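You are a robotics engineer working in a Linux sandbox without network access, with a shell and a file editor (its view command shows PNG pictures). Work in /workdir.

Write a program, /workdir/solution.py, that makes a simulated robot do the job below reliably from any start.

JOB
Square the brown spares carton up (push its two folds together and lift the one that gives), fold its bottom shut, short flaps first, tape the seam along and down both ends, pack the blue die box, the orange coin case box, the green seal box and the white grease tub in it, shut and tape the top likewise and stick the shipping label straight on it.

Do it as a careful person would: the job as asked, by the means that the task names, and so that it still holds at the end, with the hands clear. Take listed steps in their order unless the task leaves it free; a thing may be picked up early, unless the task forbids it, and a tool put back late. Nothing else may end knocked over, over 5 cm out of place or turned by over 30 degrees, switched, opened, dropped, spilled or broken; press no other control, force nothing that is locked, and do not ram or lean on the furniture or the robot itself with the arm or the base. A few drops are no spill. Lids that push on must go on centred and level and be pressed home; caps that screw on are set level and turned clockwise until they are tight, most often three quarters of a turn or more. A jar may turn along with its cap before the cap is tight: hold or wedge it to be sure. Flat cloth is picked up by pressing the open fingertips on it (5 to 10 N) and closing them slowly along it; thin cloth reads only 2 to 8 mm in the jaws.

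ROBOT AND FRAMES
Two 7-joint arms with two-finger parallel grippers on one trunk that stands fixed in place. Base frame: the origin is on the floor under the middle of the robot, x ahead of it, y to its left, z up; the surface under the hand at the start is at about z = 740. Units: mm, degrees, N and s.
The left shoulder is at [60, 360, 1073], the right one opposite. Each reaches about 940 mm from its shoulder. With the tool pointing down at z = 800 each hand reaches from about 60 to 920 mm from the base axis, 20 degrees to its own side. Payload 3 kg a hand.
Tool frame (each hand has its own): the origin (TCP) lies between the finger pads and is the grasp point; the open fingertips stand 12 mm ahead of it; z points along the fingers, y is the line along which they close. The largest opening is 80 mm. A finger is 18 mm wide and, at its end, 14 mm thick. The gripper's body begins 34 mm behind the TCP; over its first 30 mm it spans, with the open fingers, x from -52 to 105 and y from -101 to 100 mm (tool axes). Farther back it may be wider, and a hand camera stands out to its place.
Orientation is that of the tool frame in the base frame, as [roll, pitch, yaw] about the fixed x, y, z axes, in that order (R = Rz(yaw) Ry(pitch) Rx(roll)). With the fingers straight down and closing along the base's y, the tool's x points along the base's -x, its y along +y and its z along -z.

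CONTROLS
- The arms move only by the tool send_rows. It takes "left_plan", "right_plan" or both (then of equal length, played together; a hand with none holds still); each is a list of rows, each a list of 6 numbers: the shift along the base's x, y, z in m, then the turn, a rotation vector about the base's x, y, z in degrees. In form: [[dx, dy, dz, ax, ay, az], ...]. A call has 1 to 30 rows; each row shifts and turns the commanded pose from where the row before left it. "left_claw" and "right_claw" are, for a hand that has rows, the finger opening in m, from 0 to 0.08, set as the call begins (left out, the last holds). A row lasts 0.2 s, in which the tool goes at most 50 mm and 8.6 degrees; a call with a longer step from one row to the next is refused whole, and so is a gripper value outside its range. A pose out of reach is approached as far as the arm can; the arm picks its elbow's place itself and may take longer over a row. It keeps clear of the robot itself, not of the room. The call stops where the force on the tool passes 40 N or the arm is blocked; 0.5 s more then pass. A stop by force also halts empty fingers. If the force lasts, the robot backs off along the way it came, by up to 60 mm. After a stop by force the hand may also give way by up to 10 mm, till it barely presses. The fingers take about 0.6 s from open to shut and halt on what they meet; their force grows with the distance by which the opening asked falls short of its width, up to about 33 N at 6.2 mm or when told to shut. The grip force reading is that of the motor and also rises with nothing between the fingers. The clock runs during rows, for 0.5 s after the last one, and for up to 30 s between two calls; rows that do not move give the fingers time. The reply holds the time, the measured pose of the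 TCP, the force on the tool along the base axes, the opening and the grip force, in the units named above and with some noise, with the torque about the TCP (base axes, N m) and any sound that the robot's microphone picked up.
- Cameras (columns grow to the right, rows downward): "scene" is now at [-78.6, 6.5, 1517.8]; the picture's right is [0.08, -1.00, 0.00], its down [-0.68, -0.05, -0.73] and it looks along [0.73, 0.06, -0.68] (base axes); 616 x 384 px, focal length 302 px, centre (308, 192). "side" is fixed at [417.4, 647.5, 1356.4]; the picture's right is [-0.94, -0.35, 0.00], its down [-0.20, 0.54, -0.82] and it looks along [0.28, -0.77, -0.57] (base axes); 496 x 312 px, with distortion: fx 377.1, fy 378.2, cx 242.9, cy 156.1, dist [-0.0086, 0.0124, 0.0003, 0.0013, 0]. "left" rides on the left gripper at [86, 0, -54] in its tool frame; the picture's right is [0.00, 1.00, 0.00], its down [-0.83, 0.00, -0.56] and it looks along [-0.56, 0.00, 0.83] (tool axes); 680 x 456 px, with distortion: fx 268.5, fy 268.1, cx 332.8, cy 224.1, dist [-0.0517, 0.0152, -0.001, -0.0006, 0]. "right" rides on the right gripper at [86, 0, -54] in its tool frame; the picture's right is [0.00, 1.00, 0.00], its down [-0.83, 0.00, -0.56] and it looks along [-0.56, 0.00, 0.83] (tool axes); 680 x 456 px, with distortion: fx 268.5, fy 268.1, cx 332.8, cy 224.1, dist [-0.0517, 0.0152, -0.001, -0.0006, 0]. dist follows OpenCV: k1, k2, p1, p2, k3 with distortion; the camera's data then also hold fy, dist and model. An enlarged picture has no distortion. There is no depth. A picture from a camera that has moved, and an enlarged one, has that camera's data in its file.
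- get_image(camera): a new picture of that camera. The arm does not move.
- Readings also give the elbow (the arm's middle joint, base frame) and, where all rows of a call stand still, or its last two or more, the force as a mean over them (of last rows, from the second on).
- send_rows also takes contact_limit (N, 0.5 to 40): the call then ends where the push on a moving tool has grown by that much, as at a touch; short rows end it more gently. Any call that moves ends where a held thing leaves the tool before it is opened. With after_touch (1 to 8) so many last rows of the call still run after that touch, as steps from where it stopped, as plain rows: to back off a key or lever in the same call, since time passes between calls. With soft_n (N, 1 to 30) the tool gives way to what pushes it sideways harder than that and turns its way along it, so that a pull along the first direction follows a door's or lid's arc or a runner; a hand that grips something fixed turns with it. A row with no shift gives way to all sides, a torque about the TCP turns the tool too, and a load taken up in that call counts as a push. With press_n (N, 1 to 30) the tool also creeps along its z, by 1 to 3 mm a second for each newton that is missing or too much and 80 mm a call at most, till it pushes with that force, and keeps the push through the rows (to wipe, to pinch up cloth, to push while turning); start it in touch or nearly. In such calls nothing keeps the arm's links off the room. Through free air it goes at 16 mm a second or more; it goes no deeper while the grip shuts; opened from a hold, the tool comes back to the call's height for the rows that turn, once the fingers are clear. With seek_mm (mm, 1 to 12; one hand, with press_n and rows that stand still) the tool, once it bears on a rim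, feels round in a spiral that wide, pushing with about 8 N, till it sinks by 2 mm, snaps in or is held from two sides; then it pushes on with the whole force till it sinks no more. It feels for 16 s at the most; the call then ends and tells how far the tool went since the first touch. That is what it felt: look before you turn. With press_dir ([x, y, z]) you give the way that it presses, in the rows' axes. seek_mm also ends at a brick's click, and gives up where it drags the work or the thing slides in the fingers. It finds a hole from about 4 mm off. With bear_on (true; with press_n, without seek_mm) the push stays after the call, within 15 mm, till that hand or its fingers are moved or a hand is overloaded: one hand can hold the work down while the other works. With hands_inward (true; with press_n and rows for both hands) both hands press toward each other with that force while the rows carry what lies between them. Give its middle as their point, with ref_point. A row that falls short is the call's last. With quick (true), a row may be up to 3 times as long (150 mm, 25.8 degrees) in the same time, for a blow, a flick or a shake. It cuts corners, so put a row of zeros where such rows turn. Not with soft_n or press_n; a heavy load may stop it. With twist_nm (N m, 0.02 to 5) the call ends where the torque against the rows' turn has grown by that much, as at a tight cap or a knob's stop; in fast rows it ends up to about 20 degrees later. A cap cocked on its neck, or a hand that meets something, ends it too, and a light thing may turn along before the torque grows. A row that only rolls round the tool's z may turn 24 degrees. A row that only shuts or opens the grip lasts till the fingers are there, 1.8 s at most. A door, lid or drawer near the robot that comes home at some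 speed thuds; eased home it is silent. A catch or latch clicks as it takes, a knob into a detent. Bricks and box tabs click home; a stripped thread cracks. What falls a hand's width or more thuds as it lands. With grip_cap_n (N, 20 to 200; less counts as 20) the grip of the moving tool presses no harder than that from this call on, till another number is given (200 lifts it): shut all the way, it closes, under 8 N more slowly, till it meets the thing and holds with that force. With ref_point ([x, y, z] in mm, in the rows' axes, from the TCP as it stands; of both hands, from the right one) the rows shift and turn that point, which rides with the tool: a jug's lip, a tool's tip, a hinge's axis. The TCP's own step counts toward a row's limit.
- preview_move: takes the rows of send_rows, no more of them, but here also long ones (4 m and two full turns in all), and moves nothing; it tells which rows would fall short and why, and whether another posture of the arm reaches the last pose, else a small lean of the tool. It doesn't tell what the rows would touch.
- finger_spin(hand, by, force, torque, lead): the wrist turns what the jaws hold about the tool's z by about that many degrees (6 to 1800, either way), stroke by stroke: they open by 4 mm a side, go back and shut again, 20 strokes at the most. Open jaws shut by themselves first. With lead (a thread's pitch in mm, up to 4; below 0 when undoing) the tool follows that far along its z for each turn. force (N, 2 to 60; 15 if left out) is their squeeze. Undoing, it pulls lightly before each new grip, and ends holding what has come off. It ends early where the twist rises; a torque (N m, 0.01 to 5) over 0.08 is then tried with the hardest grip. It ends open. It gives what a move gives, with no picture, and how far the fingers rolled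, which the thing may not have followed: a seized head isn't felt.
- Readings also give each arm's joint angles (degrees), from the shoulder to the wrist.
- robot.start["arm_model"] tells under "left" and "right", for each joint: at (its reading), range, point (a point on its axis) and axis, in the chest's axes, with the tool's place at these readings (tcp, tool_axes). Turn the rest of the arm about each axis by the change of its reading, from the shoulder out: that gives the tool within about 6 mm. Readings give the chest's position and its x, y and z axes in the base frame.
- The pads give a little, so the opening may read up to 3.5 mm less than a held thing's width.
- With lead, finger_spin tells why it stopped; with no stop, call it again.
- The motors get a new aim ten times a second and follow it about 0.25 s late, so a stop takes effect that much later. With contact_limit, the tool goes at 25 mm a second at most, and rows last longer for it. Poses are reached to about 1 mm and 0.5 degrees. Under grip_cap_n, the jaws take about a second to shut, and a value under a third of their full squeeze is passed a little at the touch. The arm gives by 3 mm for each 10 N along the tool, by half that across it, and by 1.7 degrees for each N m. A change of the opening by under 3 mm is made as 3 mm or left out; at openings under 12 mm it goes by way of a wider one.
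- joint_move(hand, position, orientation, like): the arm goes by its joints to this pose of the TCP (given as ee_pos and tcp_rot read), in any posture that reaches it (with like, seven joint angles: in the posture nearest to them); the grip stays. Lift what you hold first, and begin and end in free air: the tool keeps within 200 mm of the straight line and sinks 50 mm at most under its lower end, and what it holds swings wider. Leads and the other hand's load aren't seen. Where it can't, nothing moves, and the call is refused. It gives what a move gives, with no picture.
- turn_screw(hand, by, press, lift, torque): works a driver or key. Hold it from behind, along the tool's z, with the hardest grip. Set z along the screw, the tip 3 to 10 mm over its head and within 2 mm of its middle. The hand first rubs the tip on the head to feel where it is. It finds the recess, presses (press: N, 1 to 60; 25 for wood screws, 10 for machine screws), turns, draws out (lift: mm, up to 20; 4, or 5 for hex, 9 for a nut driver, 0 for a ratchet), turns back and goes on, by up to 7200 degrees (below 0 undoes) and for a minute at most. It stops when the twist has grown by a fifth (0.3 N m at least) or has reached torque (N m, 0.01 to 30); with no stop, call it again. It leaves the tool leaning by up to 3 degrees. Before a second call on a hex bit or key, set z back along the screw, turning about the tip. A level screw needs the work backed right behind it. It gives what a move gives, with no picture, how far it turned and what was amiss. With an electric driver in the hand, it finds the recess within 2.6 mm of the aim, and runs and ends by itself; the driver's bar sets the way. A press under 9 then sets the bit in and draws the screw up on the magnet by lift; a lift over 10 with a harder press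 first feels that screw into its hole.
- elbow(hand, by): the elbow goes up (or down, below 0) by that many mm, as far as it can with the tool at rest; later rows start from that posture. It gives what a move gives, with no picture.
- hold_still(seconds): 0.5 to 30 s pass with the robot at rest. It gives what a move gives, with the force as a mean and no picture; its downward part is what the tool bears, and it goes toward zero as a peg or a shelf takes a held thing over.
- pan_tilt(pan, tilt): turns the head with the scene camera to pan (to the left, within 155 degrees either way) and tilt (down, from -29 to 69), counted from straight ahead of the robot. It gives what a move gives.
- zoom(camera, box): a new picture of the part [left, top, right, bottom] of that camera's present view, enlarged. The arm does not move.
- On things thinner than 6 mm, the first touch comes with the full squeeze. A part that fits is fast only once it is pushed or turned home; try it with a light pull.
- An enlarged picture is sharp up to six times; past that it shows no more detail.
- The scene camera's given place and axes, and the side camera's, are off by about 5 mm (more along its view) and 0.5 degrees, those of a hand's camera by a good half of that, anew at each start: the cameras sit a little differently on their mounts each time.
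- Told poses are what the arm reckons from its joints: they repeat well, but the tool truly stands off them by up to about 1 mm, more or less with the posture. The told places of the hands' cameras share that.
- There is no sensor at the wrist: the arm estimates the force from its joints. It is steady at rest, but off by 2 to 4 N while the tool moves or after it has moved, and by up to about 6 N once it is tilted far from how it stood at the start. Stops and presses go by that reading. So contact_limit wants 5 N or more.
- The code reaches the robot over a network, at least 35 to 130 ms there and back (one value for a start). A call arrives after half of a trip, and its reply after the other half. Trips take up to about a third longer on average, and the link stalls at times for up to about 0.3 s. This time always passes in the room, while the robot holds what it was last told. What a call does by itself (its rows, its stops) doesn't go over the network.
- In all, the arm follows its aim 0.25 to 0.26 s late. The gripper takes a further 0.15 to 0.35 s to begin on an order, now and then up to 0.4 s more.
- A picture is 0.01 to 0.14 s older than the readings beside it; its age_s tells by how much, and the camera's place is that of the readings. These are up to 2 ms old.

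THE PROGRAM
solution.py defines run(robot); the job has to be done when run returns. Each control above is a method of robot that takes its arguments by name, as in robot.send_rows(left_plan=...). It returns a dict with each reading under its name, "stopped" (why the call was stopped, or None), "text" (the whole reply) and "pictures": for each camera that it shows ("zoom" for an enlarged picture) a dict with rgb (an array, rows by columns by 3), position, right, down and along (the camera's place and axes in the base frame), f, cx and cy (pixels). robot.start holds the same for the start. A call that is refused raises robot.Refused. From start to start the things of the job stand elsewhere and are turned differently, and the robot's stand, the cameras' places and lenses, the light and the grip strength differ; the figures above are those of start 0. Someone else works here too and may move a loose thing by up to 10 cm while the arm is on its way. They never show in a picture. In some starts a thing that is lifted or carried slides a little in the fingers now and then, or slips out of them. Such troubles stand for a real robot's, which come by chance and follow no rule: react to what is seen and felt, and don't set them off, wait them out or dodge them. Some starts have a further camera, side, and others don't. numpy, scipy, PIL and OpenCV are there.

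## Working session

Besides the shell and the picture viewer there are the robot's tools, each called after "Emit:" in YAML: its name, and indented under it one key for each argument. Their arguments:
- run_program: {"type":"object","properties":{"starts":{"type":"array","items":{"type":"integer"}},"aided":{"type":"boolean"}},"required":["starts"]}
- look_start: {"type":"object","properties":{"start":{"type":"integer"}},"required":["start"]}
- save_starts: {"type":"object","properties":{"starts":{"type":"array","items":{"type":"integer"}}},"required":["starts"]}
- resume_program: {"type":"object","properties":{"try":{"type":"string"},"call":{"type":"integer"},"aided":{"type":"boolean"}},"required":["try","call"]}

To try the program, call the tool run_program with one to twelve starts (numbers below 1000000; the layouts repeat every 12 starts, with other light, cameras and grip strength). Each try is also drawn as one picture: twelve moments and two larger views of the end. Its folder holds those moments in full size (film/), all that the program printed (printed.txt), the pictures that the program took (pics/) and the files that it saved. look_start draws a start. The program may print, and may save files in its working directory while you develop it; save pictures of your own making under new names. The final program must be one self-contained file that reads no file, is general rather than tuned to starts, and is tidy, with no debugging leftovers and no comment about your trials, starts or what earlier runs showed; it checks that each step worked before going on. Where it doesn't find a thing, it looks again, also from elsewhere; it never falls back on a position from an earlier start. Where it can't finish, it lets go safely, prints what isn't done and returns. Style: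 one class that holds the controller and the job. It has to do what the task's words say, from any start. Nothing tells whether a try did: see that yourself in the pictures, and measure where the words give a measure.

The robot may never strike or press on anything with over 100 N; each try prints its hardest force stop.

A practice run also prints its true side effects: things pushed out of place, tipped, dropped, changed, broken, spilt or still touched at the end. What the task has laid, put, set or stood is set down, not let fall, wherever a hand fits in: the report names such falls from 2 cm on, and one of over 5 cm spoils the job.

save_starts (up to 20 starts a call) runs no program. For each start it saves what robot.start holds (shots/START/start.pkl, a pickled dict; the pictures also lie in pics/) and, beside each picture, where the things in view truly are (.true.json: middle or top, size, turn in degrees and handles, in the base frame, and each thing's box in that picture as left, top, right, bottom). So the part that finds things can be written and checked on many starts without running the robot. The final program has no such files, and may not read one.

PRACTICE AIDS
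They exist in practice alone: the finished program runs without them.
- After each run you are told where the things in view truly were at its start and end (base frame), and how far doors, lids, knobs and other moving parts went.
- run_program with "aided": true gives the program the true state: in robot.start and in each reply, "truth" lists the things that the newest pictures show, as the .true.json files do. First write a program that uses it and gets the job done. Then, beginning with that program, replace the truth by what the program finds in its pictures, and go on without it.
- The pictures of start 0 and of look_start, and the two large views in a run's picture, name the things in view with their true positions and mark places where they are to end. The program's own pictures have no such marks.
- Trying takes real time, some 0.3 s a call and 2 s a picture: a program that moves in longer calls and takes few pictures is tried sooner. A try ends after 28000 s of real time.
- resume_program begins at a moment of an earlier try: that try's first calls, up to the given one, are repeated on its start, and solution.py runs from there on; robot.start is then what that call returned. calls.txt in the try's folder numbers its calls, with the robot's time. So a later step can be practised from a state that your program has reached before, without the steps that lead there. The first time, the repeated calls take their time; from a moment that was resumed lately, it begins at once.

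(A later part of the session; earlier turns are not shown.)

```bash
cd /workdir/v2; cat c_eyes.py d_carton.py
```

```text
    # ------------------------------------------------------------------ eyes

    def look(self, hand):
        """A picture of a hand's camera: its place, and its colours as logarithms relative to the table's."""
        picture = self.call('get_image', camera=hand)['pictures'][hand]
        axes = np.column_stack([picture['right'], picture['down'], picture['along']])
        focal, centre = vec(picture['f'], picture.get('fy', picture['f'])), vec(picture['cx'], picture['cy'])
        lens = np.array([[focal[0], 0, centre[0]], [0, focal[1], centre[1]], [0, 0, 1]])
        rgb = cv2.undistort(np.asarray(picture['rgb'], np.float32), lens, vec(*picture.get('dist', [0] * 5)))
        logs = np.log(cv2.GaussianBlur(rgb, (0, 0), 0.7) + 6)
        tones = logs[..., 0] - logs[..., 1], logs[..., 2] - logs[..., 1], logs.mean(axis=2)
        view = SimpleNamespace(origin=picture['position'] + axes @ self.mount[hand], axes=axes, focal=focal,
                               centre=centre, rgb=rgb, light=tones[2], hand=self.pose(hand))
        point, rotation = view.hand
        gap = self.opening(hand) / 2
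        finger = np.vstack([block((-11, 11), (gap - 1, gap + 16), (12,)), block((-13, 13), (gap + 2, gap + 28), (-34,))])
        parts = [finger, finger * (1, -1, 1), block((-22, 22), (-100, 100), (-33, -40))]
        view.open = silhouette(view, [part @ rotation.T + point for part in parts]) == 0
        grid = block(range(600, 950, 8), range(-650, 450, 8), (TABLE,))
        values = np.column_stack([sample(view, tone, grid) for tone in tones])
        grey = values[np.abs(values[:, :2] - self.table_tone[hand][:2]).max(axis=1) < 0.16]
        if len(grey) > 300:
            self.table_tone[hand] = np.median(grey, axis=0)
        view.red, view.blue, view.light = (tone - np.float32(base) for tone, base in zip(tones, self.table_tone[hand]))
        return view

    def calibrate(self, hand, view):
        """Finds how the camera sits on its mount, from the outlines of the black pads of the open fingers."""
        point, rotation = view.hand
        slopes = [cv2.Sobel(cv2.GaussianBlur(view.light, (0, 0), 1), -1, *order) / 8 for order in ((1, 0), (0, 1))]
        outline = np.array([(9, 0.5, 9.2), (9, 9.8, 9.2), (9, 9.8, -5.8), (-9, 9.8, -5.8), (-9, 1, -5.8)])
        outline[:, 1] += self.opening(hand) / 2
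        expected, found, reach = [], [], 40
        for side in (1, -1):
            corners = project(view, outline * (1, side, 1) @ rotation.T + point)
            votes = 0
            for first, last in zip(corners, corners[1:]):
                outward = side * unit(last - first)[::-1] * (1, -1)
                contrast = np.clip(slopes[0] * outward[0] + slopes[1] * outward[1], -0.12, 0.12).astype(np.float32)
                for pixel in np.linspace(first, last, 14)[1:-1]:
                    votes = votes + cv2.getRectSubPix(contrast, (2 * reach + 1,) * 2, tuple(map(float, pixel)))
            peak = np.unravel_index(np.argmax(cv2.GaussianBlur(votes, (0, 0), 0.8)), votes.shape)
            expected.append(corners.mean(axis=0) - view.centre)
            found.append(expected[-1] + peak[::-1] - reach)
        depth = (rotation @ outline.mean(axis=0) + point - view.origin) @ view.axes[:, 2]
        true_depth = depth * (expected[0] - expected[1])[0] / (found[0] - found[1])[0]
        aside = (np.mean(expected, axis=0) * depth - np.mean(found, axis=0) * true_depth) / view.focal
        offset = vec(*aside, depth - true_depth)
        if abs((found[0] - found[1])[1]) > 6 or np.abs(offset).max() > 15:
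            return None
        self.mount[hand] = offset
        return offset

    @staticmethod
    def edge_in(view):
        """Where the table's front edge passes the work place, or None."""
        xs, ys = np.arange(440, 700.0), np.arange(WORK_Y - 500, WORK_Y + 200, 10.0)
        grid = block(xs, ys, (TABLE,)).reshape(len(xs), len(ys), 3)
        table = cv2.blur(np.nan_to_num(sample(view, evidence(view, 'table'), grid)), (1, 15))
        step = table[16:] - table[:-16]

        def strength(row, slope):
            rows = np.clip(row + np.round(slope * (ys - WORK_Y)).astype(int), 0, len(step) - 1)
            return step[rows, range(len(ys))].mean()

        best, row = max((strength(row, slope), row) for row in range(len(step)) for slope in np.linspace(-0.1, 0.1, 21))
        return xs[row + 8] if best > 0.6 else None

    @staticmethod
    def search(views, seeds, materials, shape, yaws, least, within, scatter=0):
        """Fits the shape to the materials, on a patch of the material seeds: (grade, x, y, yaw), grade 0 if none."""
        maps = [filled(np.maximum(filled(evidence(view, seeds), seeds in GOODS), evidence(view, *materials))) * view.open
                for view in views]
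        middles = [part.mean(axis=0) for part in shape]
        offsets = block((0, -scatter, scatter), (0, -scatter, scatter), (0,)) if scatter else [np.zeros(3)]
        points = [point for point in blobs(views[0], evidence(views[0], seeds), TABLE + middles[0][2], least) if within(point)]
        results = [(0, 0, 0, 0)]
        for point in points[:3]:
            starts = [(*(point + offset - turn(Z, yaw) @ middle)[:2], yaw) for yaw in yaws for middle in middles for offset in offsets]
            start = max(starts, key=lambda start: covered(views, maps, placed(shape, *start)))
            values, grade = fit(views, maps, lambda *place: placed(shape, *place), start, (8, 8, 8))
            if covered(views, [evidence(view, seeds) > 0 for view in views], placed(shape, *values)) > 40:
                results.append((grade, *values))
        return max(results)

    def find(self, what, hand, spots, finder):
        """Looks down from each of the spots in turn (None: from where the hand is) till finder has a result."""
        for spot in spots:
            if spot is not None:
                self.swing(hand, spot, 180, claw=80)
            result = finder(self.look(hand))
            if result is not None:
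                return result
        raise RuntimeError(f'cannot find the {what}')

    def survey(self):
        """Calibrates the hands' cameras and finds the table's edge, the label, the carton and the goods."""
        spots = {hand: [vec(650 + dx, WORK_Y + 280 * side + dy, TABLE + 320 + dz)
                        for dx, dy, dz in ((0, 0, 0), (60, -90 * side, -20), (-50, 70 * side, 30), (70, 90 * side, -40))]
                 for hand, side in HANDS.items()}
        self.move({hand: [(at_height(self.aim[hand][0], TABLE + 320), None), (spots[hand][0], DOWN)] for hand in HANDS},
                  claws=dict.fromkeys(HANDS, 80), rest=2)
        for hand in HANDS:
            spots[hand][0] = None
            self.find('pads of the fingers', hand, spots[hand], lambda view: self.calibrate(hand, view))
        self.edge = self.find('edge of the table', 'right', spots['right'], self.edge_in)
        self.see_flat(spots['right'])
        self.carton_block = 75, (376, 252, 12)
        self.overview = self.look('left')
        self.label = self.find('label', 'left', spots['left'], self.label_in)
        for colour in GOODS:
            self.see_goods(colour, spots['left'])

    def on_table(self, point):
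        return self.edge - 10 < point[0] < self.edge + 420

    def see_flat(self, spots):
        def finder(view):
            grade, *place = self.search([view], 'card', ['card'], FLAT, range(-150, -29, 10), 20000, self.on_table)
            return place if grade > 0.85 else None

        x, y, self.yaw = self.find('flat carton', 'right', spots, finder)
        self.mid = vec(x, y, TABLE)

    def label_in(self, view):
        """The point on the label's middle line where its stiff end begins, and the way that it points."""
        grade, x, y, yaw = self.search([view], 'white', ['white'], label(LABEL_HEIGHT), range(-60, 61, 15), 3000,
                                       lambda point: self.on_table(point) and -200 < point[1] < 450)
        way = heading(wrap(yaw, 180))
        return (vec(x, y, LABEL_HEIGHT) - LABEL_FOLD * way, way) if grade > 0.8 else None

    def watch(self, height):
        """Takes both hands to either side of the carton, above height, and returns their views."""
        self.home(*HANDS, claw=80, then={hand: at_height(self.mid + vec(-20, 185 * side, 0), height + 85)
                                         for hand, side in HANDS.items()})
        self.views = [self.look(hand) for hand in HANDS]
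        return self.views

    def see_carton(self, views, shape, extras=(), steps=()):
        """Fits shape(*extras) to the card in the views; on success moves mid and yaw and returns the extras."""
        maps = [filled(evidence(view, 'card', 'tape')) * view.open for view in views]
        for dx, dy, turned in ((0, 0, 0), (0, 70, 25), (0, -70, -25), (70, 0, -25), (-70, 0, 25), (0, 0, 60), (0, 0, -60)):
            start = self.mid[0] + dx, self.mid[1] + dy, self.yaw + turned, *extras
            values, grade = fit(views, maps, lambda x, y, yaw, *more: placed(shape(*more), x, y, yaw), start, (12, 12, 5, *steps))
            self.last = grade
            if grade > 0.8:
                self.mid, self.yaw = vec(*values[:2], TABLE), self.yaw + wrap(values[2] - self.yaw, 180)
                return list(values[3:])
        return None

    def see_standing(self, rim, short=0, long=0):
        """Measures the standing carton and returns the angles of its long flaps; it must be as expected."""
        for lift in (0, 70):
            views = self.watch(rim + FLAP * cos(short if abs(long) > 45 else 0) + lift)
            if long == 90:
                angles = self.see_carton(views, lambda: standing(rim, 90, 90, 90))
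            else:
                angles = self.see_carton(views, lambda left, right: standing(rim, short, left, right), (long, long), (8, 8))
            if angles is not None:
                self.flaps = angles
                return angles
        raise RuntimeError('the carton does not stand as it should')

    def handle_in_hand(self):
        """How far the gun has pivoted and slid along the fingers, from the width of its handle row by row."""
        view = self.look('right')
        point, rotation = view.hand
        slope = np.gradient(cv2.GaussianBlur(view.rgb[..., 0] - view.rgb[..., 1], (0, 0), 1), axis=1)
        red, points = evidence(view, 'red') > 0, []
        for row in range(10, 280, 4):
            columns = np.flatnonzero(red[row, 170:500]) + 170
            if len(columns) < 30 or columns[-1] - columns[0] > len(columns) + 6:
                continue
            windows = [(np.arange(column - 4, column + 5), sign) for column, sign in ((columns[0], 1), (columns[-1], -1))]
            first, last = (np.average(window, weights=np.maximum(sign * slope[row, window], 1e-3) ** 2) for window, sign in windows)
            ray = view.axes @ np.append((vec((first + last) / 2, row) - view.centre) / view.focal, 1)
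            points.append((view.origin + ray * HANDLE_WIDTH * view.focal[0] / (last - first) - point) @ rotation)
        self.need(len(points) > 15, 'the gun is not in the hand')
        x, _, z = np.transpose(points)
        keep = np.ones(len(x), bool)
        for _ in range(3):
            line = np.polyfit(x[keep], z[keep], 1)
            errors = np.abs(z - np.polyval(line, x))
            keep = errors <= np.percentile(errors, 75)
        self.gun_droop, self.gun_shift[2] = -np.degrees(np.arctan(line[0])) - 0.5, line[1] + 11.5
    # ------------------------------------------------------------------ squaring

    def drag_flat(self):
        """Slides the flat carton under two fingertips to where both hands can work on it."""
        target = vec(self.edge + WORK_INSET, WORK_Y - 10, TABLE)

        def over(share, turned, height):
            yaw = self.yaw + (-90 - self.yaw) * turned
            point = self.mid + (target - self.mid) * share + 100 * heading(yaw) + height * Z
            return point, turn(Z, yaw + 90) @ DOWN

        self.go('right', over(0, 0, 70), (*over(0, 0, 30), 20), (*over(0, 0, 20), 4), claw=80, rest=1)
        self.go('right', over(0.7, 0.3, 20), over(1, 1, 20), step=12, spin=3, rest=1)
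        self.shift('right', 200 * Z)
        self.mid, self.yaw = target, -90

    def open_flat(self):
        """Pushes the folds together, lifts the right one and leans the tube over so that it stays square."""
        mid, u, v = self.mid, self.along, self.across
        hinge = mid + u * LENGTH / 2 + BOARD * Z
        upright = turn(v, 14) @ turn(Z, self.yaw + 90) @ DOWN

        def lifter(angle, push=0.0, sink=0.0):
            fold = hinge + WIDTH * (u * cos(angle) + Z * sin(angle))
            fold = fold - push * unit(fold - hinge + LENGTH * u) + Z * (np.interp(angle, [90, 130], [2, 5]) - sink)
            return fold - upright @ vec(0, -40, 12), upright

        def stop(angle, push):
            lean = np.interp(angle, [15, 60], [2.5, 27])
            rotation = turn(v, -lean) @ turn(Z, self.yaw) @ DOWN
            give = max(0.0, 75 * (cos(77) / sin(77) - cos(angle) / sin(angle)))
            point = mid - u * (LENGTH / 2 - push + give) - rotation @ vec(-9, 0, 9)
            return at_height(point, TABLE + 0.8 + 12 * cos(lean) + 8 * sin(lean)), rotation

        clear = {'left': stop(2, -10), 'right': lifter(2, -10)}
        self.move({hand: [(p + 120 * Z, r), (p + 40 * Z, r), (p + 8 * Z, r, 12), (p, r, 2.5)]
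                   for hand, (p, r) in clear.items()}, claws={'left': 0, 'right': 80})
        self.move({'left': [stop(2, 8)], 'right': [lifter(2, 8)]}, step=2, rest=1)
        angles = (8, 15, 25, 45, 60, 70, 80, 90, 100)
        pushes = np.interp(angles, [8, 15, 25, 45, 80], [8, 7, 5, 3, 2])
        self.move({'left': [stop(a, push) for a, push in zip(angles, pushes)],
                   'right': [lifter(a, push, np.interp(a, [45, 90], [0, 6])) for a, push in zip(angles, pushes)]},
                  step=6, spin=3)
        point = self.aim['left'][0]
        self.go('left', (point - 30 * u + 5 * Z, None, 10), (point - 190 * u + 170 * Z - 60 * v, None))
        self.go('right', *[(*lifter(a, 0, np.interp(a, [100, 130], [6, 4])), 12 if a < 127 else 3)
                           for a in (110, 118, 126, 133)], rest=18)
        self.go('right', *[(*lifter(a), 14) for a in range(125, 70, -10)], (lifter(75)[0] + 30 * u + 60 * Z, None))

    # ------------------------------------------------------------------ turning the carton

    def carry_between_hands(self, poses, outward, apart=25):
        """Shuts both hands on the carton at the first poses, follows the others, sets it down and lets go."""
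        def near(hand, gap, height=0):
            point, rotation = poses[hand][0]
            return point + gap * outward[hand][0] + height * Z, rotation

        self.move({hand: [near(hand, apart + 25, 170), near(hand, apart + 5, 20), (*near(hand, apart), 15)]
                   for hand in HANDS}, claws=dict.fromkeys(HANDS, 44))
        self.move({hand: [near(hand, 0)] for hand in HANDS}, step=4, rest=1)
        self.move({hand: poses[hand][1:] for hand in HANDS}, step=15, spin=6, rest=1)
        paths = {}
        for hand in HANDS:
            point, out = self.aim[hand][0], outward[hand][1]
            paths[hand] = [(point + 12 * out, None, 4), (point + 55 * out + 30 * Z, None, 25),
                           (point + 80 * out + 220 * Z, None)]
        self.move(paths)

    def stand_up(self):
        """Turns the lying tube by a quarter so that the flaps that faced the robot are on top."""
        u, v = self.along, self.across
        half_height, half_depth = WIDTH / 2 + BOARD, HEIGHT / 2 + FLAP
        centre = self.mid + half_height * Z
        target = vec(self.edge + WORK_INSET + 10, WORK_Y, TABLE)
        poses, outward = {}, {}
        for hand, side in HANDS.items():
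            out = -side * u
            rotation = frame(-out * cos(15) + v * sin(15), -v)
            point = self.mid + 110 * Z + out * (LENGTH / 2 + BOARD - 5) - rotation @ vec(8, 0, 12)
            poses[hand], outward[hand] = [(point, rotation)], (out, out)
            for angle in (0, 10, 20, 30, 45, 60, 70, 80, 90):
                swing = turn(-u, angle)
                middle = at_height(centre + (target - centre) * angle / 90,
                                   TABLE + half_height * cos(angle) + half_depth * sin(angle) + 12)
                poses[hand].append((middle + swing @ (point - centre), swing @ rotation))
            poses[hand].append((poses[hand][-1][0] - 13 * Z, None, 3))
        self.carry_between_hands(poses, outward)
        self.mid = target

    def swing_round(self):
        """Pinches the near long flap and turns the carton on the table till its seam points at the robot."""
        target = vec(self.edge + WORK_INSET, WORK_Y, TABLE)
        rotation = frame(-Z, self.along)
        pinch = at_height(self.mid - self.across * (WIDTH + BOARD) / 2, RIM_INVERTED + FLAP - 14)
        self.go('right', (pinch + 70 * Z, rotation), (pinch, None, 15), claw=50)
        self.grip('right', 0, grip_cap_n=200)
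        path = []
        for share in np.linspace(0, 1, 7)[1:]:
            swing = turn(Z, (WORK_YAW - self.yaw) * share)
            path.append((self.mid + (target - self.mid) * share + swing @ (pinch - self.mid), swing @ rotation))
        self.go('right', *path, step=14, spin=6, rest=1)
        self.grip('right', 40)
        self.shift('right', 70 * Z)
        self.mid, self.yaw = target, WORK_YAW

    def turn_over(self):
        """Lifts the carton by its long walls and turns it end over end onto its taped bottom."""
        top, grip_height = RIM_INVERTED + BOARD, TABLE + 112
        centre = at_height(self.mid, (TABLE + top) / 2)
        target = vec(self.edge + WORK_INSET, WORK_Y, centre[2])
        poses, outward = {}, {}
        for hand, side in HANDS.items():
            out = side * self.across
            touch = at_height(self.mid, grip_height) + out * (WIDTH / 2 + BOARD - 5)

            def held(angle, lift):
                dip = np.interp(angle, [0, 90, 180], [8, 0, -18])
                rotation = frame(-out * cos(dip) - Z * sin(dip), -Z)
                point = touch - rotation[:, 2] * 12 + out * 8 * abs(sin(dip))
                swing = turn(Z, (WORK_YAW - self.yaw) * angle / 180) @ turn(self.across, angle)
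                rise = (LENGTH / 2 + BOARD) * sin(angle) + (centre[2] - TABLE) * (abs(cos(angle)) - 1) + lift
                return centre + (target - centre) * angle / 180 + rise * Z + swing @ (point - centre), swing @ rotation

            poses[hand] = [held(0, 0), *[held(angle, 14) for angle in range(0, 181, 15)], (*held(180, -1), 3)]
            outward[hand] = out, side * heading(WORK_YAW + 90)
        self.carry_between_hands(poses, outward)
        self.mid, self.yaw = at_height(target, TABLE), WORK_YAW

    # ------------------------------------------------------------------ flaps

    def on_flap(self, hinge, inward, angle, radius, rotation, corners, gap):
        """The pose in which the nearest of the fingertip's corners (tool axes) touches a flap.

        The flap stands on hinge and leans inward by angle. The tip lies radius from the hinge and gap from the
        flap's inner face: outside the flap if gap is positive.
        """
        up = inward * sin(angle) + Z * cos(angle)
        normal = np.sign(gap) * (Z * sin(angle) - inward * cos(angle))
        corners = np.array(corners, float) @ rotation.T
        tip = corners.mean(axis=0)
        return hinge + up * radius + normal * (abs(gap) + tip @ normal - (corners @ normal).min()) - tip, rotation

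    def fold_short_flaps(self, rim):
        """Bends both short flaps far in with one finger each, so that they spring back to level."""
        def press(hand, angle, back=0.0):
            side = HANDS[hand]
            inward = side * self.along
            tilt, lean = (np.interp(angle, [60, 140], [25, 14]), 0) if hand == 'left' else (np.interp(angle, [30, 110], [-8, 0]), 18)
            rotation = turn(self.along, lean) @ frame(inward * sin(tilt) - Z * cos(tilt), side * self.across)
            hinge = at_height(self.mid - inward * LENGTH / 2, rim - BOARD) + self.across * lean
            finger = np.sign(rotation[:, 1] @ inward)
            corners = [(x, finger * y, 13) for x in (-8, 8) for y in (40, 54)]
            radius = np.interp(angle, [0, 90, 135], [52, 45, 34])
            return self.on_flap(hinge, inward, angle, radius, rotation, corners, BOARD + back)

        ready = {hand: press(hand, 0, 16) for hand in HANDS}
        self.move({hand: [(p + 70 * Z, r), (p, r, 20)] for hand, (p, r) in ready.items()},
                  claws=dict.fromkeys(HANDS, 80))
        self.move({hand: [press(hand, angle) for angle in span(0, 165, 11)] for hand in HANDS}, step=6, rest=22)
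        self.move({hand: [*[(*press(hand, angle), 10) for angle in span(140, 70, 18)],
                          (press(hand, 70)[0] + 110 * Z, None)] for hand in HANDS})

    def on_long_flap(self, hand, rim, angle, tilt, gap, radius=48, ahead=0):
        inward = -HANDS[hand] * self.across
        rotation = frame(inward * sin(tilt) - Z * cos(tilt), -inward * cos(tilt) - Z * sin(tilt))
        hinge = at_height(self.mid - inward * WIDTH / 2 + ahead * self.along, rim)
        return self.on_flap(hinge, inward, angle, radius, rotation, [(-9, 0, 12), (9, 0, 12)], gap)

    def spread_long_flaps(self):
        """Bends both long flaps outward till they stay out of the way of a hand in the carton."""
        def press(hand, angle, back=0.0):
            return self.on_long_flap(hand, RIM_UPRIGHT, angle, 20, -0.1 - back, 54)

        ready = {hand: press(hand, 0, 16) for hand in HANDS}
        self.move({hand: [(p + 70 * Z, r), (p, r, 15)] for hand, (p, r) in ready.items()},
                  claws=dict.fromkeys(HANDS, 60))
        self.move({hand: [press(hand, angle) for angle in span(0, -130, 11)] for hand in HANDS}, step=7, rest=15)
        self.move({hand: [*[(*press(hand, angle), 12) for angle in span(-115, -60, 18)],
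                          (press(hand, -60)[0] + 110 * Z, None)] for hand in HANDS})

    def fold_long_flaps(self, rim, start=0):
        """Brings both long flaps from the angle start down onto the short ones and keeps them there."""
        def press(hand, angle, back=0.0):
            tilt = np.interp(angle, [-80, -10], [70, 25])
            return self.on_long_flap(hand, rim, angle, tilt, BOARD + back, ahead=50 if hand == 'right' else 20)

        paths = {}
        for hand, side in HANDS.items():
            point, rotation = press(hand, start, 22)
            aside = point + side * self.across * (50 if start < -20 else 0)
            paths[hand] = [(aside + 90 * Z, rotation), (aside, None, 25), (point, None, 12)]
        self.move(paths, claws=dict.fromkeys(HANDS, 60))
        self.move({hand: [press(hand, angle) for angle in span(start, 0, 10)] for hand in HANDS}, step=6)
        self.need(self.move({hand: [press(hand, angle) for angle in (10, 20, 30, 40)] for hand in HANDS},
                            step=4, contact_limit=18), 'jam')
        self.move({hand: [press(hand, angle) for angle in span(50, 92, 11)] for hand in HANDS}, step=6, rest=10)
        self.go('left', *[(*press('left', angle), 10) for angle in (75, 60, 45, 30)],
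                (press('left', 30)[0] + 60 * Z + 30 * self.across, None))

    def hold_seam(self, rim):
        """Folds the left flap again with one finger of the left hand, whose other finger takes over the right flap."""
        rotation = frame(sin(20) * self.along - cos(20) * Z, -self.along)
        hinge = at_height(self.mid + self.across * WIDTH / 2 - 90 * self.along, rim)

        def press(angle, back=0.0):
            corners = [(x, y, 12) for x in (-9, 9) for y in (25, 39)]
            point, _ = self.on_flap(hinge, -self.across, angle, WIDTH / 2 - 32, rotation, corners, BOARD + back)
            return point - Z * np.interp(angle, [45, 90], [0, 5]), rotation

        self.go('left', (press(20, 10)[0] + 70 * Z + 50 * self.across, rotation), (press(20, 10)[0] + 50 * Z, None),
                (*press(20, 10), 12), claw=50)
        self.need(self.go('left', *[press(angle) for angle in span(20, 90, 10)], step=4, rest=1), 'the long flaps do not go down')
        self.go('right', (self.aim['right'][0] + 12 * Z, None, 6), (self.aim['right'][0] + 90 * Z - 90 * self.across, None))
```

```bash
cd /workdir/v2; cat e_tape.py g_label.py truth.py
```

```text
    # ------------------------------------------------------------------ taping

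    def see_gun(self, near, from_here=True):
        """The point at which the gun is gripped and the way that it points, looked for around near."""
        def finder(view):
            grade, *place = self.search([view], 'red', ['red'], GUN, range(-180, 180, 6), 900,
                                        lambda point: self.on_table(point - 40 * X) or self.on_table(point))
            self.last = grade
            return place if grade > 0.7 else None

        above = vec(min(near[0] - 40, 720), near[1], TABLE + 180)
        spots = [None] * from_here + [above + vec(*offset) for offset in ((0, 0, 0), (-60, -110, 100), (-60, 110, 100))]
        x, y, yaw = self.find('tape gun', 'right', spots, finder)
        self.gun_near = vec(x, y, GUN_HEIGHT)
        return self.gun_near, wrap(yaw)

    def grip_gun(self, point, yaw):
        """Closes the right hand on the gun's handle and returns where the gun lies, or None after a miss."""
        def grasp():
            options = [(point - back * heading(yaw), tilt, back) for back in (0, 15, 30, 45, 60, 80) for tilt in (0, -7)]
            return next((option for option in options if self.reaches('right', option[0], 180 + yaw, option[1], stretch=716)), options[-1])

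        for _ in range(3):
            grip, tilt, back = grasp()
            self.swing('right', grip + 60 * Z, 180 + yaw, tilt, claw=80)
            last, (point, yaw) = point, self.see_gun(point)
            if np.linalg.norm(point - last) < 15:
                point = point + heading(yaw) * ((last - point) @ heading(yaw)) / 2
                break
        grip, tilt, back = grasp()
        self.go('right', (grip + 45 * Z, tilted(180 + yaw, tilt)), claw=52)
        self.go('right', (grip, None, 5), contact_limit=14, rest=1)
        if np.linalg.norm(self.pose('right')[0] - grip) < 5 and 19 < self.grip('right', 0, grip_cap_n=200) < 25:
            if not back:
                self.load, self.dropped = ('right', 'gun'), False
                return point, yaw
            self.shift('right', -(back + 5) * unit(at_height(grip - SHOULDERS['right'], 0)) + 3 * Z, step=6, rest=1)
        self.grip('right', 52)
        self.rise('right', TABLE + 130)
        self.grip('right', 80)
        return None

    def take_gun(self):
        """Finds the gun, grips it by its handle, close to its head, and brings it next to the carton."""
        for _ in range(5):
            place = self.grip_gun(*self.see_gun(self.gun_near, False))
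            if place is None:
                continue
            self.gun_place = self.gun_place or place
            self.gun_shift, self.gun_droop = np.zeros(3), 0.0
            self.rise('right', GUN_HEIGHT + 30)
            if self.holds_gun():
                self.swing('right', vec(700, -480, GUN_HEIGHT + 40), 180)
            if self.holds_gun():
                return
        raise RuntimeError('cannot take the tape gun')

    def holds_gun(self):
        if self.load and (self.dropped or self.opening('right') < 12):
            self.load, self.dropped = None, False
            self.gun_near = self.pose('right')[0]
            self.gun_near[1] = min(self.gun_near[1], WORK_Y - 220)
            self.grip('right', 80)
        return self.load is not None

    def put_gun_back(self):
        """Lays the gun down where it was found."""
        point, yaw = self.gun_place
        self.go('right', (vec(640, -450, TABLE + 300), DOWN), rest=1)
        if self.holds_gun():
            self.handle_in_hand()
            rotation = tilted(180 + yaw, 0) @ turn(Y, -self.gun_droop)
            point = point - rotation @ (self.gun_shift * Z)
            while not self.reaches('right', point, 180 + yaw, -self.gun_droop, stretch=718):
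                point = point - 4 * X
            self.go('right', (point + 55 * Z, rotation))
        if not self.holds_gun():
            self.take_gun()
            return self.put_gun_back()
        self.lower('right', point, 52)
        self.gun_near = point
        self.go('right', (point + 55 * Z, None, 20), (point + 130 * Z - 90 * X, None))

    def gun_pose(self, point, rake):
        """The hand's pose with the roller's middle at point and the handle rake above the way it rolls."""
        ahead = -self.along
        rotation = frame(np.cross(ahead, Z), cos(rake) * ahead + sin(rake) * Z)
        tool = rotation @ turn(Y, -self.gun_droop)
        return point - rotation @ ROLLER - tool @ self.gun_shift, tool

    def roll(self, top, *stations, **options):
        """Takes the roller through stations (along the seam from its middle, above the top, rake)."""
        path = [self.gun_pose(at_height(self.mid + self.along * u, top + z), rake) for u, z, rake in stations]
        arrived = self.go('right', *path, rest=2, **options)
        self.need(self.holds_gun(), 'the tape gun has slipped out')
        self.need(arrived or 'contact_limit' in options, 'the tape gun has met something')

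    def hold_beside_seam(self, top):
        """Moves the left hand from the seam to the rim of the left flap, out of the gun's way."""
        rotation = frame(-sin(35) * self.across - cos(35) * Z, self.across)
        point = at_height(self.mid - 30 * self.along + 64 * self.across, top + 9)
        self.go('left', (self.aim['left'][0] + 30 * Z - 20 * self.along, None, 10),
                (point + 120 * self.across - 80 * self.along + 46 * Z, rotation),
                (point + 20 * self.across + 26 * Z, None), (point + 10 * Z, None, 10), (point, None, 3), claw=60, rest=1)

    def lay_tape(self, top):
        """Rolls the tape up the far end, along the seam and down the near end, and parts it.

        Returns whether tape was heard to come off the gun on all three faces.
        """
        end, radius, ripped = LENGTH / 2 + BOARD, ROLLER_RADIUS, []

        def listen():
            ripped.append('rip' in self.heard)
            self.heard = ''

        self.go('right', (vec(700, -450, TABLE + 260), DOWN))
        self.need(self.holds_gun(), 'the tape gun has slipped out')
        self.roll(top, (end + 35, 70, 90))
        self.settle('right')
        self.handle_in_hand()
        self.roll(top, (end + 26, 20, 90), (end + 24, -TAB, 90), step=20)
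        unloaded, self.heard = self.force('right'), ''
        self.roll(top, (end + radius - 8, -TAB, 90), step=2.5)
        self.roll(top, (end + radius - 8, -10, 90), (end + 6, 0, 90), step=5)
        listen()
        self.roll(top, (end + 6, radius + 12, 90), (end - 6, radius + 12, 90), step=5)
        self.roll(top, (end - 6, radius - 16, 90), step=1.5, contact_limit=6)
        self.gun_shift[0] -= (self.pose('right')[0] - self.gun_pose(at_height(self.mid + self.along * (end - 6), top + radius - 3), 90)[0])[2]
        self.settle('right')
        for _ in range(4):
            self.roll(top, (end - 12, radius - 3, 90), step=1.5)
            missing = 9 - (self.force('right') - unloaded)[2]
            if abs(missing) < 2:
                break
            self.gun_shift[0] += np.clip(missing / 2.7, -2.5, 2.5)
        self.roll(top, (-8, radius - 3, 90), step=6)
        listen()
        self.hold_beside_seam(top)
        self.roll(top, *[(u, radius - np.interp(u, [-100, -8], [4.5, 3]), np.interp(u, [-100, -8], [40, 90]))
                         for u in span(-18, 8 - end, 10)], step=8, spin=3)
        self.roll(top, (-end - 4, 9, 40), (-end - 16, 5, 40), (-end - 17, -7, 40), (-end - 5, -8, 40), step=3)
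        listen()
        self.roll(top, (-end - 5, -TAB, 40), step=4)
        listen()
        self.roll(top, (-end - 22, -TAB, 40), step=5)
        self.roll(top, (-end - 60, -52, 50), (-end - 110, -50, 70), (-end - 165, -30, 90), step=20, spin=6)
        self.roll(top, (-end - 150, 60, 90))
        return all(ripped)

    def tape_cover(self, views, top):
        """The share of the seam on which the views show tape."""
        seam = cloud((-LENGTH / 2, LENGTH / 2), (-12, 12), (top - TABLE,) * 2)
        points, = placed([seam], *self.mid[:2], self.yaw)
        return np.mean(np.any([sample(view, evidence(view, 'tape'), points) > 0 for view in views], axis=0))

    # ------------------------------------------------------------------ label

    def push_aside(self):
        """Slides the shut carton to the right, to give the hand room in front of the feeder."""
        rotation = frame(-sin(40) * self.across - cos(40) * Z, self.across)
        target = vec(self.edge + WORK_INSET + 5, WORK_Y - 110, TABLE)
        start = at_height(self.mid + self.across * (WIDTH / 2 + 32), TABLE + 60)
        finish = at_height(target + self.across * (WIDTH / 2 + 17), start[2])
        self.go('left', (start + 130 * Z, rotation), (start, None, 25), (start - 15 * self.across, None, 5),
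                (finish, None, 14), (finish + 30 * self.across + 20 * Z, None, 20),
                (finish + 60 * self.across + 150 * Z, None), claw=80)
        self.mid = target

    @staticmethod
    def label_pose(fold, way, tilt, skew, back=0.0):
        """The hand's pose when the label's stiff end rises by tilt from the line at fold."""
        slope = way * cos(tilt) - Z * sin(tilt)
        side = np.cross(Z, way)
        rotation = frame(slope * cos(skew) + side * sin(skew), side)
        return fold - slope * 29 - rotation[:, 2] * back, rotation

    def see_label(self):
        above = vec(min(self.label[0][0] - 60, 720), self.label[0][1], TABLE + 260)
        self.label = self.find('label', 'left', [above, above + vec(-50, 70, 50), above + vec(-20, -70, 50)], self.label_in)
        fold, way = self.label
        return fold, way, max(0.0, bearing(fold - SHOULDERS['left']) + 30 - bearing(way))

    def lay_label(self, top):
        """Draws the label from its feeder by the free end and lays it beside the tape, along the seam."""
        fold, way, skew = self.see_label()
        point, rotation = self.label_pose(fold - 100 * way, way, 32, skew)
        carton = SimpleNamespace(point=self.mid, yaw=self.yaw, size=(LENGTH + 8, WIDTH + 8, top - TABLE))
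        if any(hits(HAND @ rotation.T + point + ahead * way, [carton], 22) for ahead in (0, 50, 100)):
            self.home('right')
            self.push_aside()
            self.see_standing(RIM_UPRIGHT, 90, 90)
            fold, way, skew = self.see_label()
        self.home('right')

        def held(point, direction, tilt, back=0.0):
            return self.label_pose(point, direction, tilt, skew, back)

        self.go('left', held(fold - 40 * way + 90 * Z, way, 32), held(fold - 35 * way, way, 32), (*held(fold, way, 32), 6), claw=60)
        self.grip('left', 0, grip_cap_n=200)
        self.go('left', held(fold - 15 * way + 5 * Z, way, 32), held(fold - 70 * way + 25 * Z, way, 32), step=6)
        u = self.along
        place = at_height(self.mid + LABEL_ASIDE * self.across - LABEL_FOLD * u, top)
        self.go('left', held(at_height(fold - 100 * way, top + 110), way, 32), held(place + 29 * u + 100 * Z, u, 35), step=25, rest=3)
        self.go('left', *[held(place + ahead * u + above * Z, u, tilt) for ahead, above, tilt in
                          ((29, 64, 35), (27, 56, 35), (17, 45, 38), (8, 30, 44), (2, 14, 50), (0, 2, 53))], step=3, spin=3, rest=2)
        self.grip('left', 14)
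        self.go('left', held(place + 2 * Z, u, 53, 60), step=4, rest=1)

    def label_on_carton(self, views, top):
        """The label's middle and its angle to the seam, if it lies on the carton."""
        grade, x, y, yaw = self.search(views, 'white', ['white'], label(top), range(-90, 90, 15), 2500,
                                       lambda point: np.linalg.norm((point - self.mid)[:2]) < 110)
        return (vec(x, y, top), wrap(yaw - self.yaw, 180)) if grade > 0.7 else None

    def press_label(self, middle, angle):
        """Dabs the label down with both fingertips, from one end to the other."""
        path = []
        for ahead in (45, 15, -15, -45):
            point = middle + ahead * heading(self.yaw + angle) + 10 * Z
            path += [(point + 9 * Z, None, 12), (point, None, 3), (point, None), (point + 9 * Z, None, 6)]
        self.go('left', (path[0][0] + 50 * Z, tilted(180 + self.yaw + angle, 0)), *path, (path[-1][0] + 60 * Z, None), claw=36)

    def stick_label(self):
        top = RIM_UPRIGHT + BOARD
        for _ in range(3):
            self.lay_label(top)
            found = self.label_on_carton(self.watch(top + 40), top)
            if found:
                self.press_label(*found)
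                self.need(abs(found[1]) < 10, f'the label is {found[1]:.0f} degrees askew')
                return
        raise RuntimeError('the label is not on the carton')

    # ------------------------------------------------------------------ the job

    def square_up(self):
        """Brings the flat carton to the work place, opens it and stands it up with its bottom flaps on top."""
        for _ in range(6):
            above = vec(min(self.mid[0] - 40, 700), self.mid[1] - 60, TABLE + 290)
            self.see_flat([above, above + vec(-50, -90, 40), above + vec(-50, 90, 40)])
            if np.linalg.norm(self.mid - vec(self.edge + WORK_INSET, WORK_Y - 10, TABLE)) > 22 or abs(self.yaw + 90) > 7:
                self.drag_flat()
                continue
            self.open_flat()
            lean = self.see_carton(self.watch(TABLE + 200), tube, (0,), (8,))
            if lean is not None and abs(lean[0]) < 20:
                break
        else:
            raise RuntimeError('the carton does not open')
        self.carton_block = None

    def stand_carton(self):
        self.stand_up()
        self.see_standing(RIM_INVERTED)
        self.centre_carton(RIM_INVERTED)

    def centre_carton(self, rim):
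        """Brings the open carton to the work place."""
        for _ in range(4):
            self.swing_round()
            self.see_standing(rim)
            if np.linalg.norm(self.mid - vec(self.edge + WORK_INSET, WORK_Y, TABLE)) < 25 and abs(self.yaw - WORK_YAW) < 8:
                return
        raise RuntimeError('the carton does not come to the work place')

    def shut(self, rim):
        """Folds the upper flaps, short ones first, and leaves the left hand holding them down."""
        self.fold_short_flaps(rim)
        angles = self.see_standing(rim, 90, min(self.flaps))
        self.fold_long_flaps(rim, min(*angles, 0))
        self.hold_seam(rim)

    def tape(self, rim):
        """Tapes the seam that the left hand holds down."""
        for _ in range(4):
            self.take_gun()
            try:
                heard = self.lay_tape(rim + BOARD)
                break
            except RuntimeError:
                if self.load:
                    raise
                self.home('right')
        else:
            raise RuntimeError('the tape gun keeps slipping out')
        self.put_gun_back()
        self.see_standing(rim, 90, 90)
        self.need(heard and self.tape_cover(self.views, rim + BOARD) > 0.8, 'the tape is not on')

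    def set_upright(self):
        self.turn_over()
        self.see_standing(RIM_UPRIGHT)
        self.spread_long_flaps()
        self.see_standing(RIM_UPRIGHT, 0, -60)

    def steps(self):
        return [('look round', self.survey),
                ('move the goods aside', self.clear_goods),
                ('square the carton up', self.square_up),
                ('stand the carton up', self.stand_carton),
                ('fold the bottom shut', lambda: self.shut(RIM_INVERTED)),
                ('tape the bottom', lambda: self.tape(RIM_INVERTED)),
                ('turn the carton upright', self.set_upright),
                ('pack the goods', self.pack),
                ('fold the top shut', lambda: self.shut(RIM_UPRIGHT)),
                ('tape the top', lambda: self.tape(RIM_UPRIGHT)),
                ('stick the label on', self.stick_label)]

_log=open('log.txt','w')
def say(*a):
    _log.write(' '.join(str(x) for x in a)+'\n'); _log.flush()
np.set_printoptions(precision=1,suppress=True,linewidth=200)
KNOWN=('time:','chest','head pan','left joints allow','right joints allow','stops so far','heard')+tuple(h+k for h in('left_','right_') for k in('ee_pos','tcp_rot','ft_force','moment','grip_width','grasp_force','joint angles','elbow:','mean force'))
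import sys
class Dev(CartonJob):
    loud=True
    def __init__(s,robot):
        s.T={}; s.n=0; s.cams={}; super().__init__(robot); s.take(robot.start)
    def take(s,d):
        for c,p in (d.get('pictures') or {}).items(): s.cams[c]=p
        for x in d.get('truth') or []: s.T[x['name'].replace('brown spares ','')]=dict(x,t=s.n)
    def call(s,name,**kw):
        s.n+=1; d=super().call(name,**kw); s.take(d)
        if name not in('get_image','zoom','preview_move'):
            odd=[l for l in d['text'].split('\n') if not l.startswith(KNOWN)]
            if (odd or d['stopped']) and 'as much as was asked' not in str(odd): say('   !!',s.n,str(odd or d['stopped'])[:200])
        return d
    def move(s,paths,**kw):
        k=len(s.heard); ok=super().move(paths,**kw)
        if s.loud or not ok:
            f=sys._getframe(1)
            while f.f_code.co_name in('go','shift','grip'): f=f.f_back
            o=[]
            for h in paths:
                e=s.pose(h)[0]-s.aim[h][0]; o.append(f"{h[0]}{s.pose(h)[0].round().astype(int)}"+(f" e{e}" if np.abs(e).max()>2 else '')+(f" F{s.force(h).round().astype(int)}" if np.abs(s.force(h)).max()>3.5 else '')+f" w{s.opening(h):.0f}")
            say(f"#{s.n} {s.state['time']:.0f}s {f.f_code.co_name[:12]}",*o,s.heard[k:].replace('heard: ',''))
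        return ok
    def q(s,*hs):
        for h in hs or HANDS: say('   q',h,np.round(s.state[h+'_joint angles']).astype(int))
    def pic(s,c='scene'): return s.call('get_image',camera=c)['pictures'][c]
    def peek(s,c,P,r):
        if c in HANDS:
            p,R=s.pose(c); A=R@np.column_stack([[0,1,0],[-.828,0,-.561],[-.561,0,.828]]); k=dict(position=p+R@vec(86,0,-54),right=A[:,0],down=A[:,1],along=A[:,2],f=268.5,cx=332.8,cy=224.1); W,H=680,456
        else:
            k=s.cams.get(c) or s.pic(c); H,W=k['rgb'].shape[:2]
        d=np.array(P,float)-k['position']; z=d@k['along']; u=k['cx']+k['f']*(d@k['right'])/z; v=k['cy']+k['f']*(d@k['down'])/z
        half=min(W/2,k['f']*r/z); hh=half*H/W; u=np.clip(u,half,W-half); v=np.clip(v,hh,H-hh)
        return s.call('zoom',camera=c,box=[int(u-half),int(v-hh),int(u+half),int(v+hh)])
    def tell(s):
        t=s.T.get('carton',{}); say('   carton',t.get('centre'),'yaw',t.get('yaw'),'tilt',t.get('tilt'),t.get('t'),'|',' '.join(f"{''.join(w[0] for w in n.split()[1:])}={x['now']:.0f}"+('' if x['t']>=s.n-1 else '?') for n,x in sorted(s.T.items(),key=lambda kv:kv[0].split()[::-1]) if 'now' in x and abs(x['now'])>1.5 and n!='carton back wall'))
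    NM={'blue':'blue die box','orange':'orange coin case box','green':'green seal box','red':'white grease tub'}
    def fresh(s,name):
        t=s.T.get(name); return t if t and t['t']>=s.n-1 else None
    def see_goods(s,colour,*a,**k):
        g=super().see_goods(colour,*a,**k); t=s.fresh(s.NM[colour])
        say('  see',colour,g.point[:2],'%.0f'%g.yaw,'' if g.flat else g.size,'g',*['%.2f'%x for x in s.last],*(['err',(g.point-t['centre'])[:2],'%.0f'%wrap(g.yaw-t['yaw'],180)*(colour!='red'),'tilt %s'%t['tilt'] if t['tilt'] else ''] if t else [])); return g
    def see_flat(s,*a):
        super().see_flat(*a); t=s.fresh('carton'); say('  flat',s.mid[:2],'%.1f'%s.yaw,*(['err',(s.mid-t['centre'])[:2],'%.1f'%wrap(s.yaw-t['yaw'],180)] if t else []))
    def label_in(s,view):
        r=super().label_in(view); t=s.fresh('shipping label')
        if r and t: say('  label',r[0],'%.1f'%bearing(r[1]),'err',r[0]+19*r[1]-t['centre'],'%.1f'%wrap(bearing(r[1])-t['yaw']-90,180))
        return r
    def label_on_carton(s,*a):
        r=super().label_on_carton(*a); t=s.fresh('shipping label')
        if r: say('  label on: u %.0f v %.0f angle %.1f'%((r[0]-s.mid)@s.along,(r[0]-s.mid)@s.across,r[1]),t and (r[0]-t['centre'],wrap(t['yaw']+90-s.yaw,180),t['tilt'],t['foot_top_z']))
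        return r
    def see_carton(s,views,shape,*a):
        r=super().see_carton(views,shape,*a); t=s.fresh('carton'); o=[]
        if t:
            f=at_height(t['centre'],TABLE); y=s.yaw+wrap(t['yaw']-s.yaw,180); d=s.mid-f
            o=['err u %.1f v %.1f yaw %.1f'%(d@heading(y),abs(d@heading(y+90))-76.7*(shape is not tube),s.yaw-y)]
        say('  carton',s.mid[:2],'%.1f'%s.yaw,r and np.array(r),'grade %.2f'%s.last,*o)
        if t: s.tell()
        return r
    def see_gun(s,*a):
        p,y=super().see_gun(*a); t=s.fresh('red tape gun')
        say('  gun',p[:2],'%.1f'%y,'g%.2f'%s.last,*(['err',(p-GUN_GRIP*heading(t['yaw'])-t['handles'][0])[:2],'%.1f'%wrap(y-t['yaw'])] if t else [])); return p,y
    def handle_in_hand(j):
        super().handle_in_hand(); t=j.fresh('red tape gun'); o=[]
        if t:
            p,R=j.pose('right'); h=R.T@(vec(*t['handles'][0])-p); c=R.T@(vec(*t['centre'])-p); d=np.degrees(np.arctan2(c[2]-h[2],h[0]-c[0])); o=['true %.1f'%d,h-turn(Y,d)@vec(GUN_GRIP,0,0)]
        say('  in hand %.1f'%j.gun_droop,j.gun_shift,*o)
    def tape_cover(s,*a):
        r=super().tape_cover(*a); say('  cover %.2f'%r); return r
    def in_carton(s,view,c):
        r=super().in_carton(view,c); t=s.fresh(s.NM[c]); d=t and vec(*t['centre'])-s.mid
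        say('  in carton',c,r and np.array(r),t and (vec(d@s.along,d@s.across),t['foot_top_z'],t['tilt'],round(wrap(t['yaw']-s.yaw,180)))); return r
import pickle,base64,traceback
def work(robot,first=0,last=99,state=None,loud=True):
    j=Dev(robot); j.loud=loud
    if state: vars(j).update(pickle.loads(base64.b64decode(state)))
    if state and first<8 and first!=5: j.overview=j.look('left')
    try:
        for i,(name,step) in list(enumerate(j.steps()))[first:last+1]:
            pickle.dump({k:v for k,v in vars(j).items() if k not in('robot','state','overview','views','T','cams','loud')},open(f'cp{i}.pkl','wb'))
            say(f'== {i} {name} @{j.n} {j.state["time"]:.0f}s'); step()
        j.home(*HANDS); say('== done',j.state['time'])
    except Exception:
        say(traceback.format_exc()[-700:]); j.pic()
    return j
```

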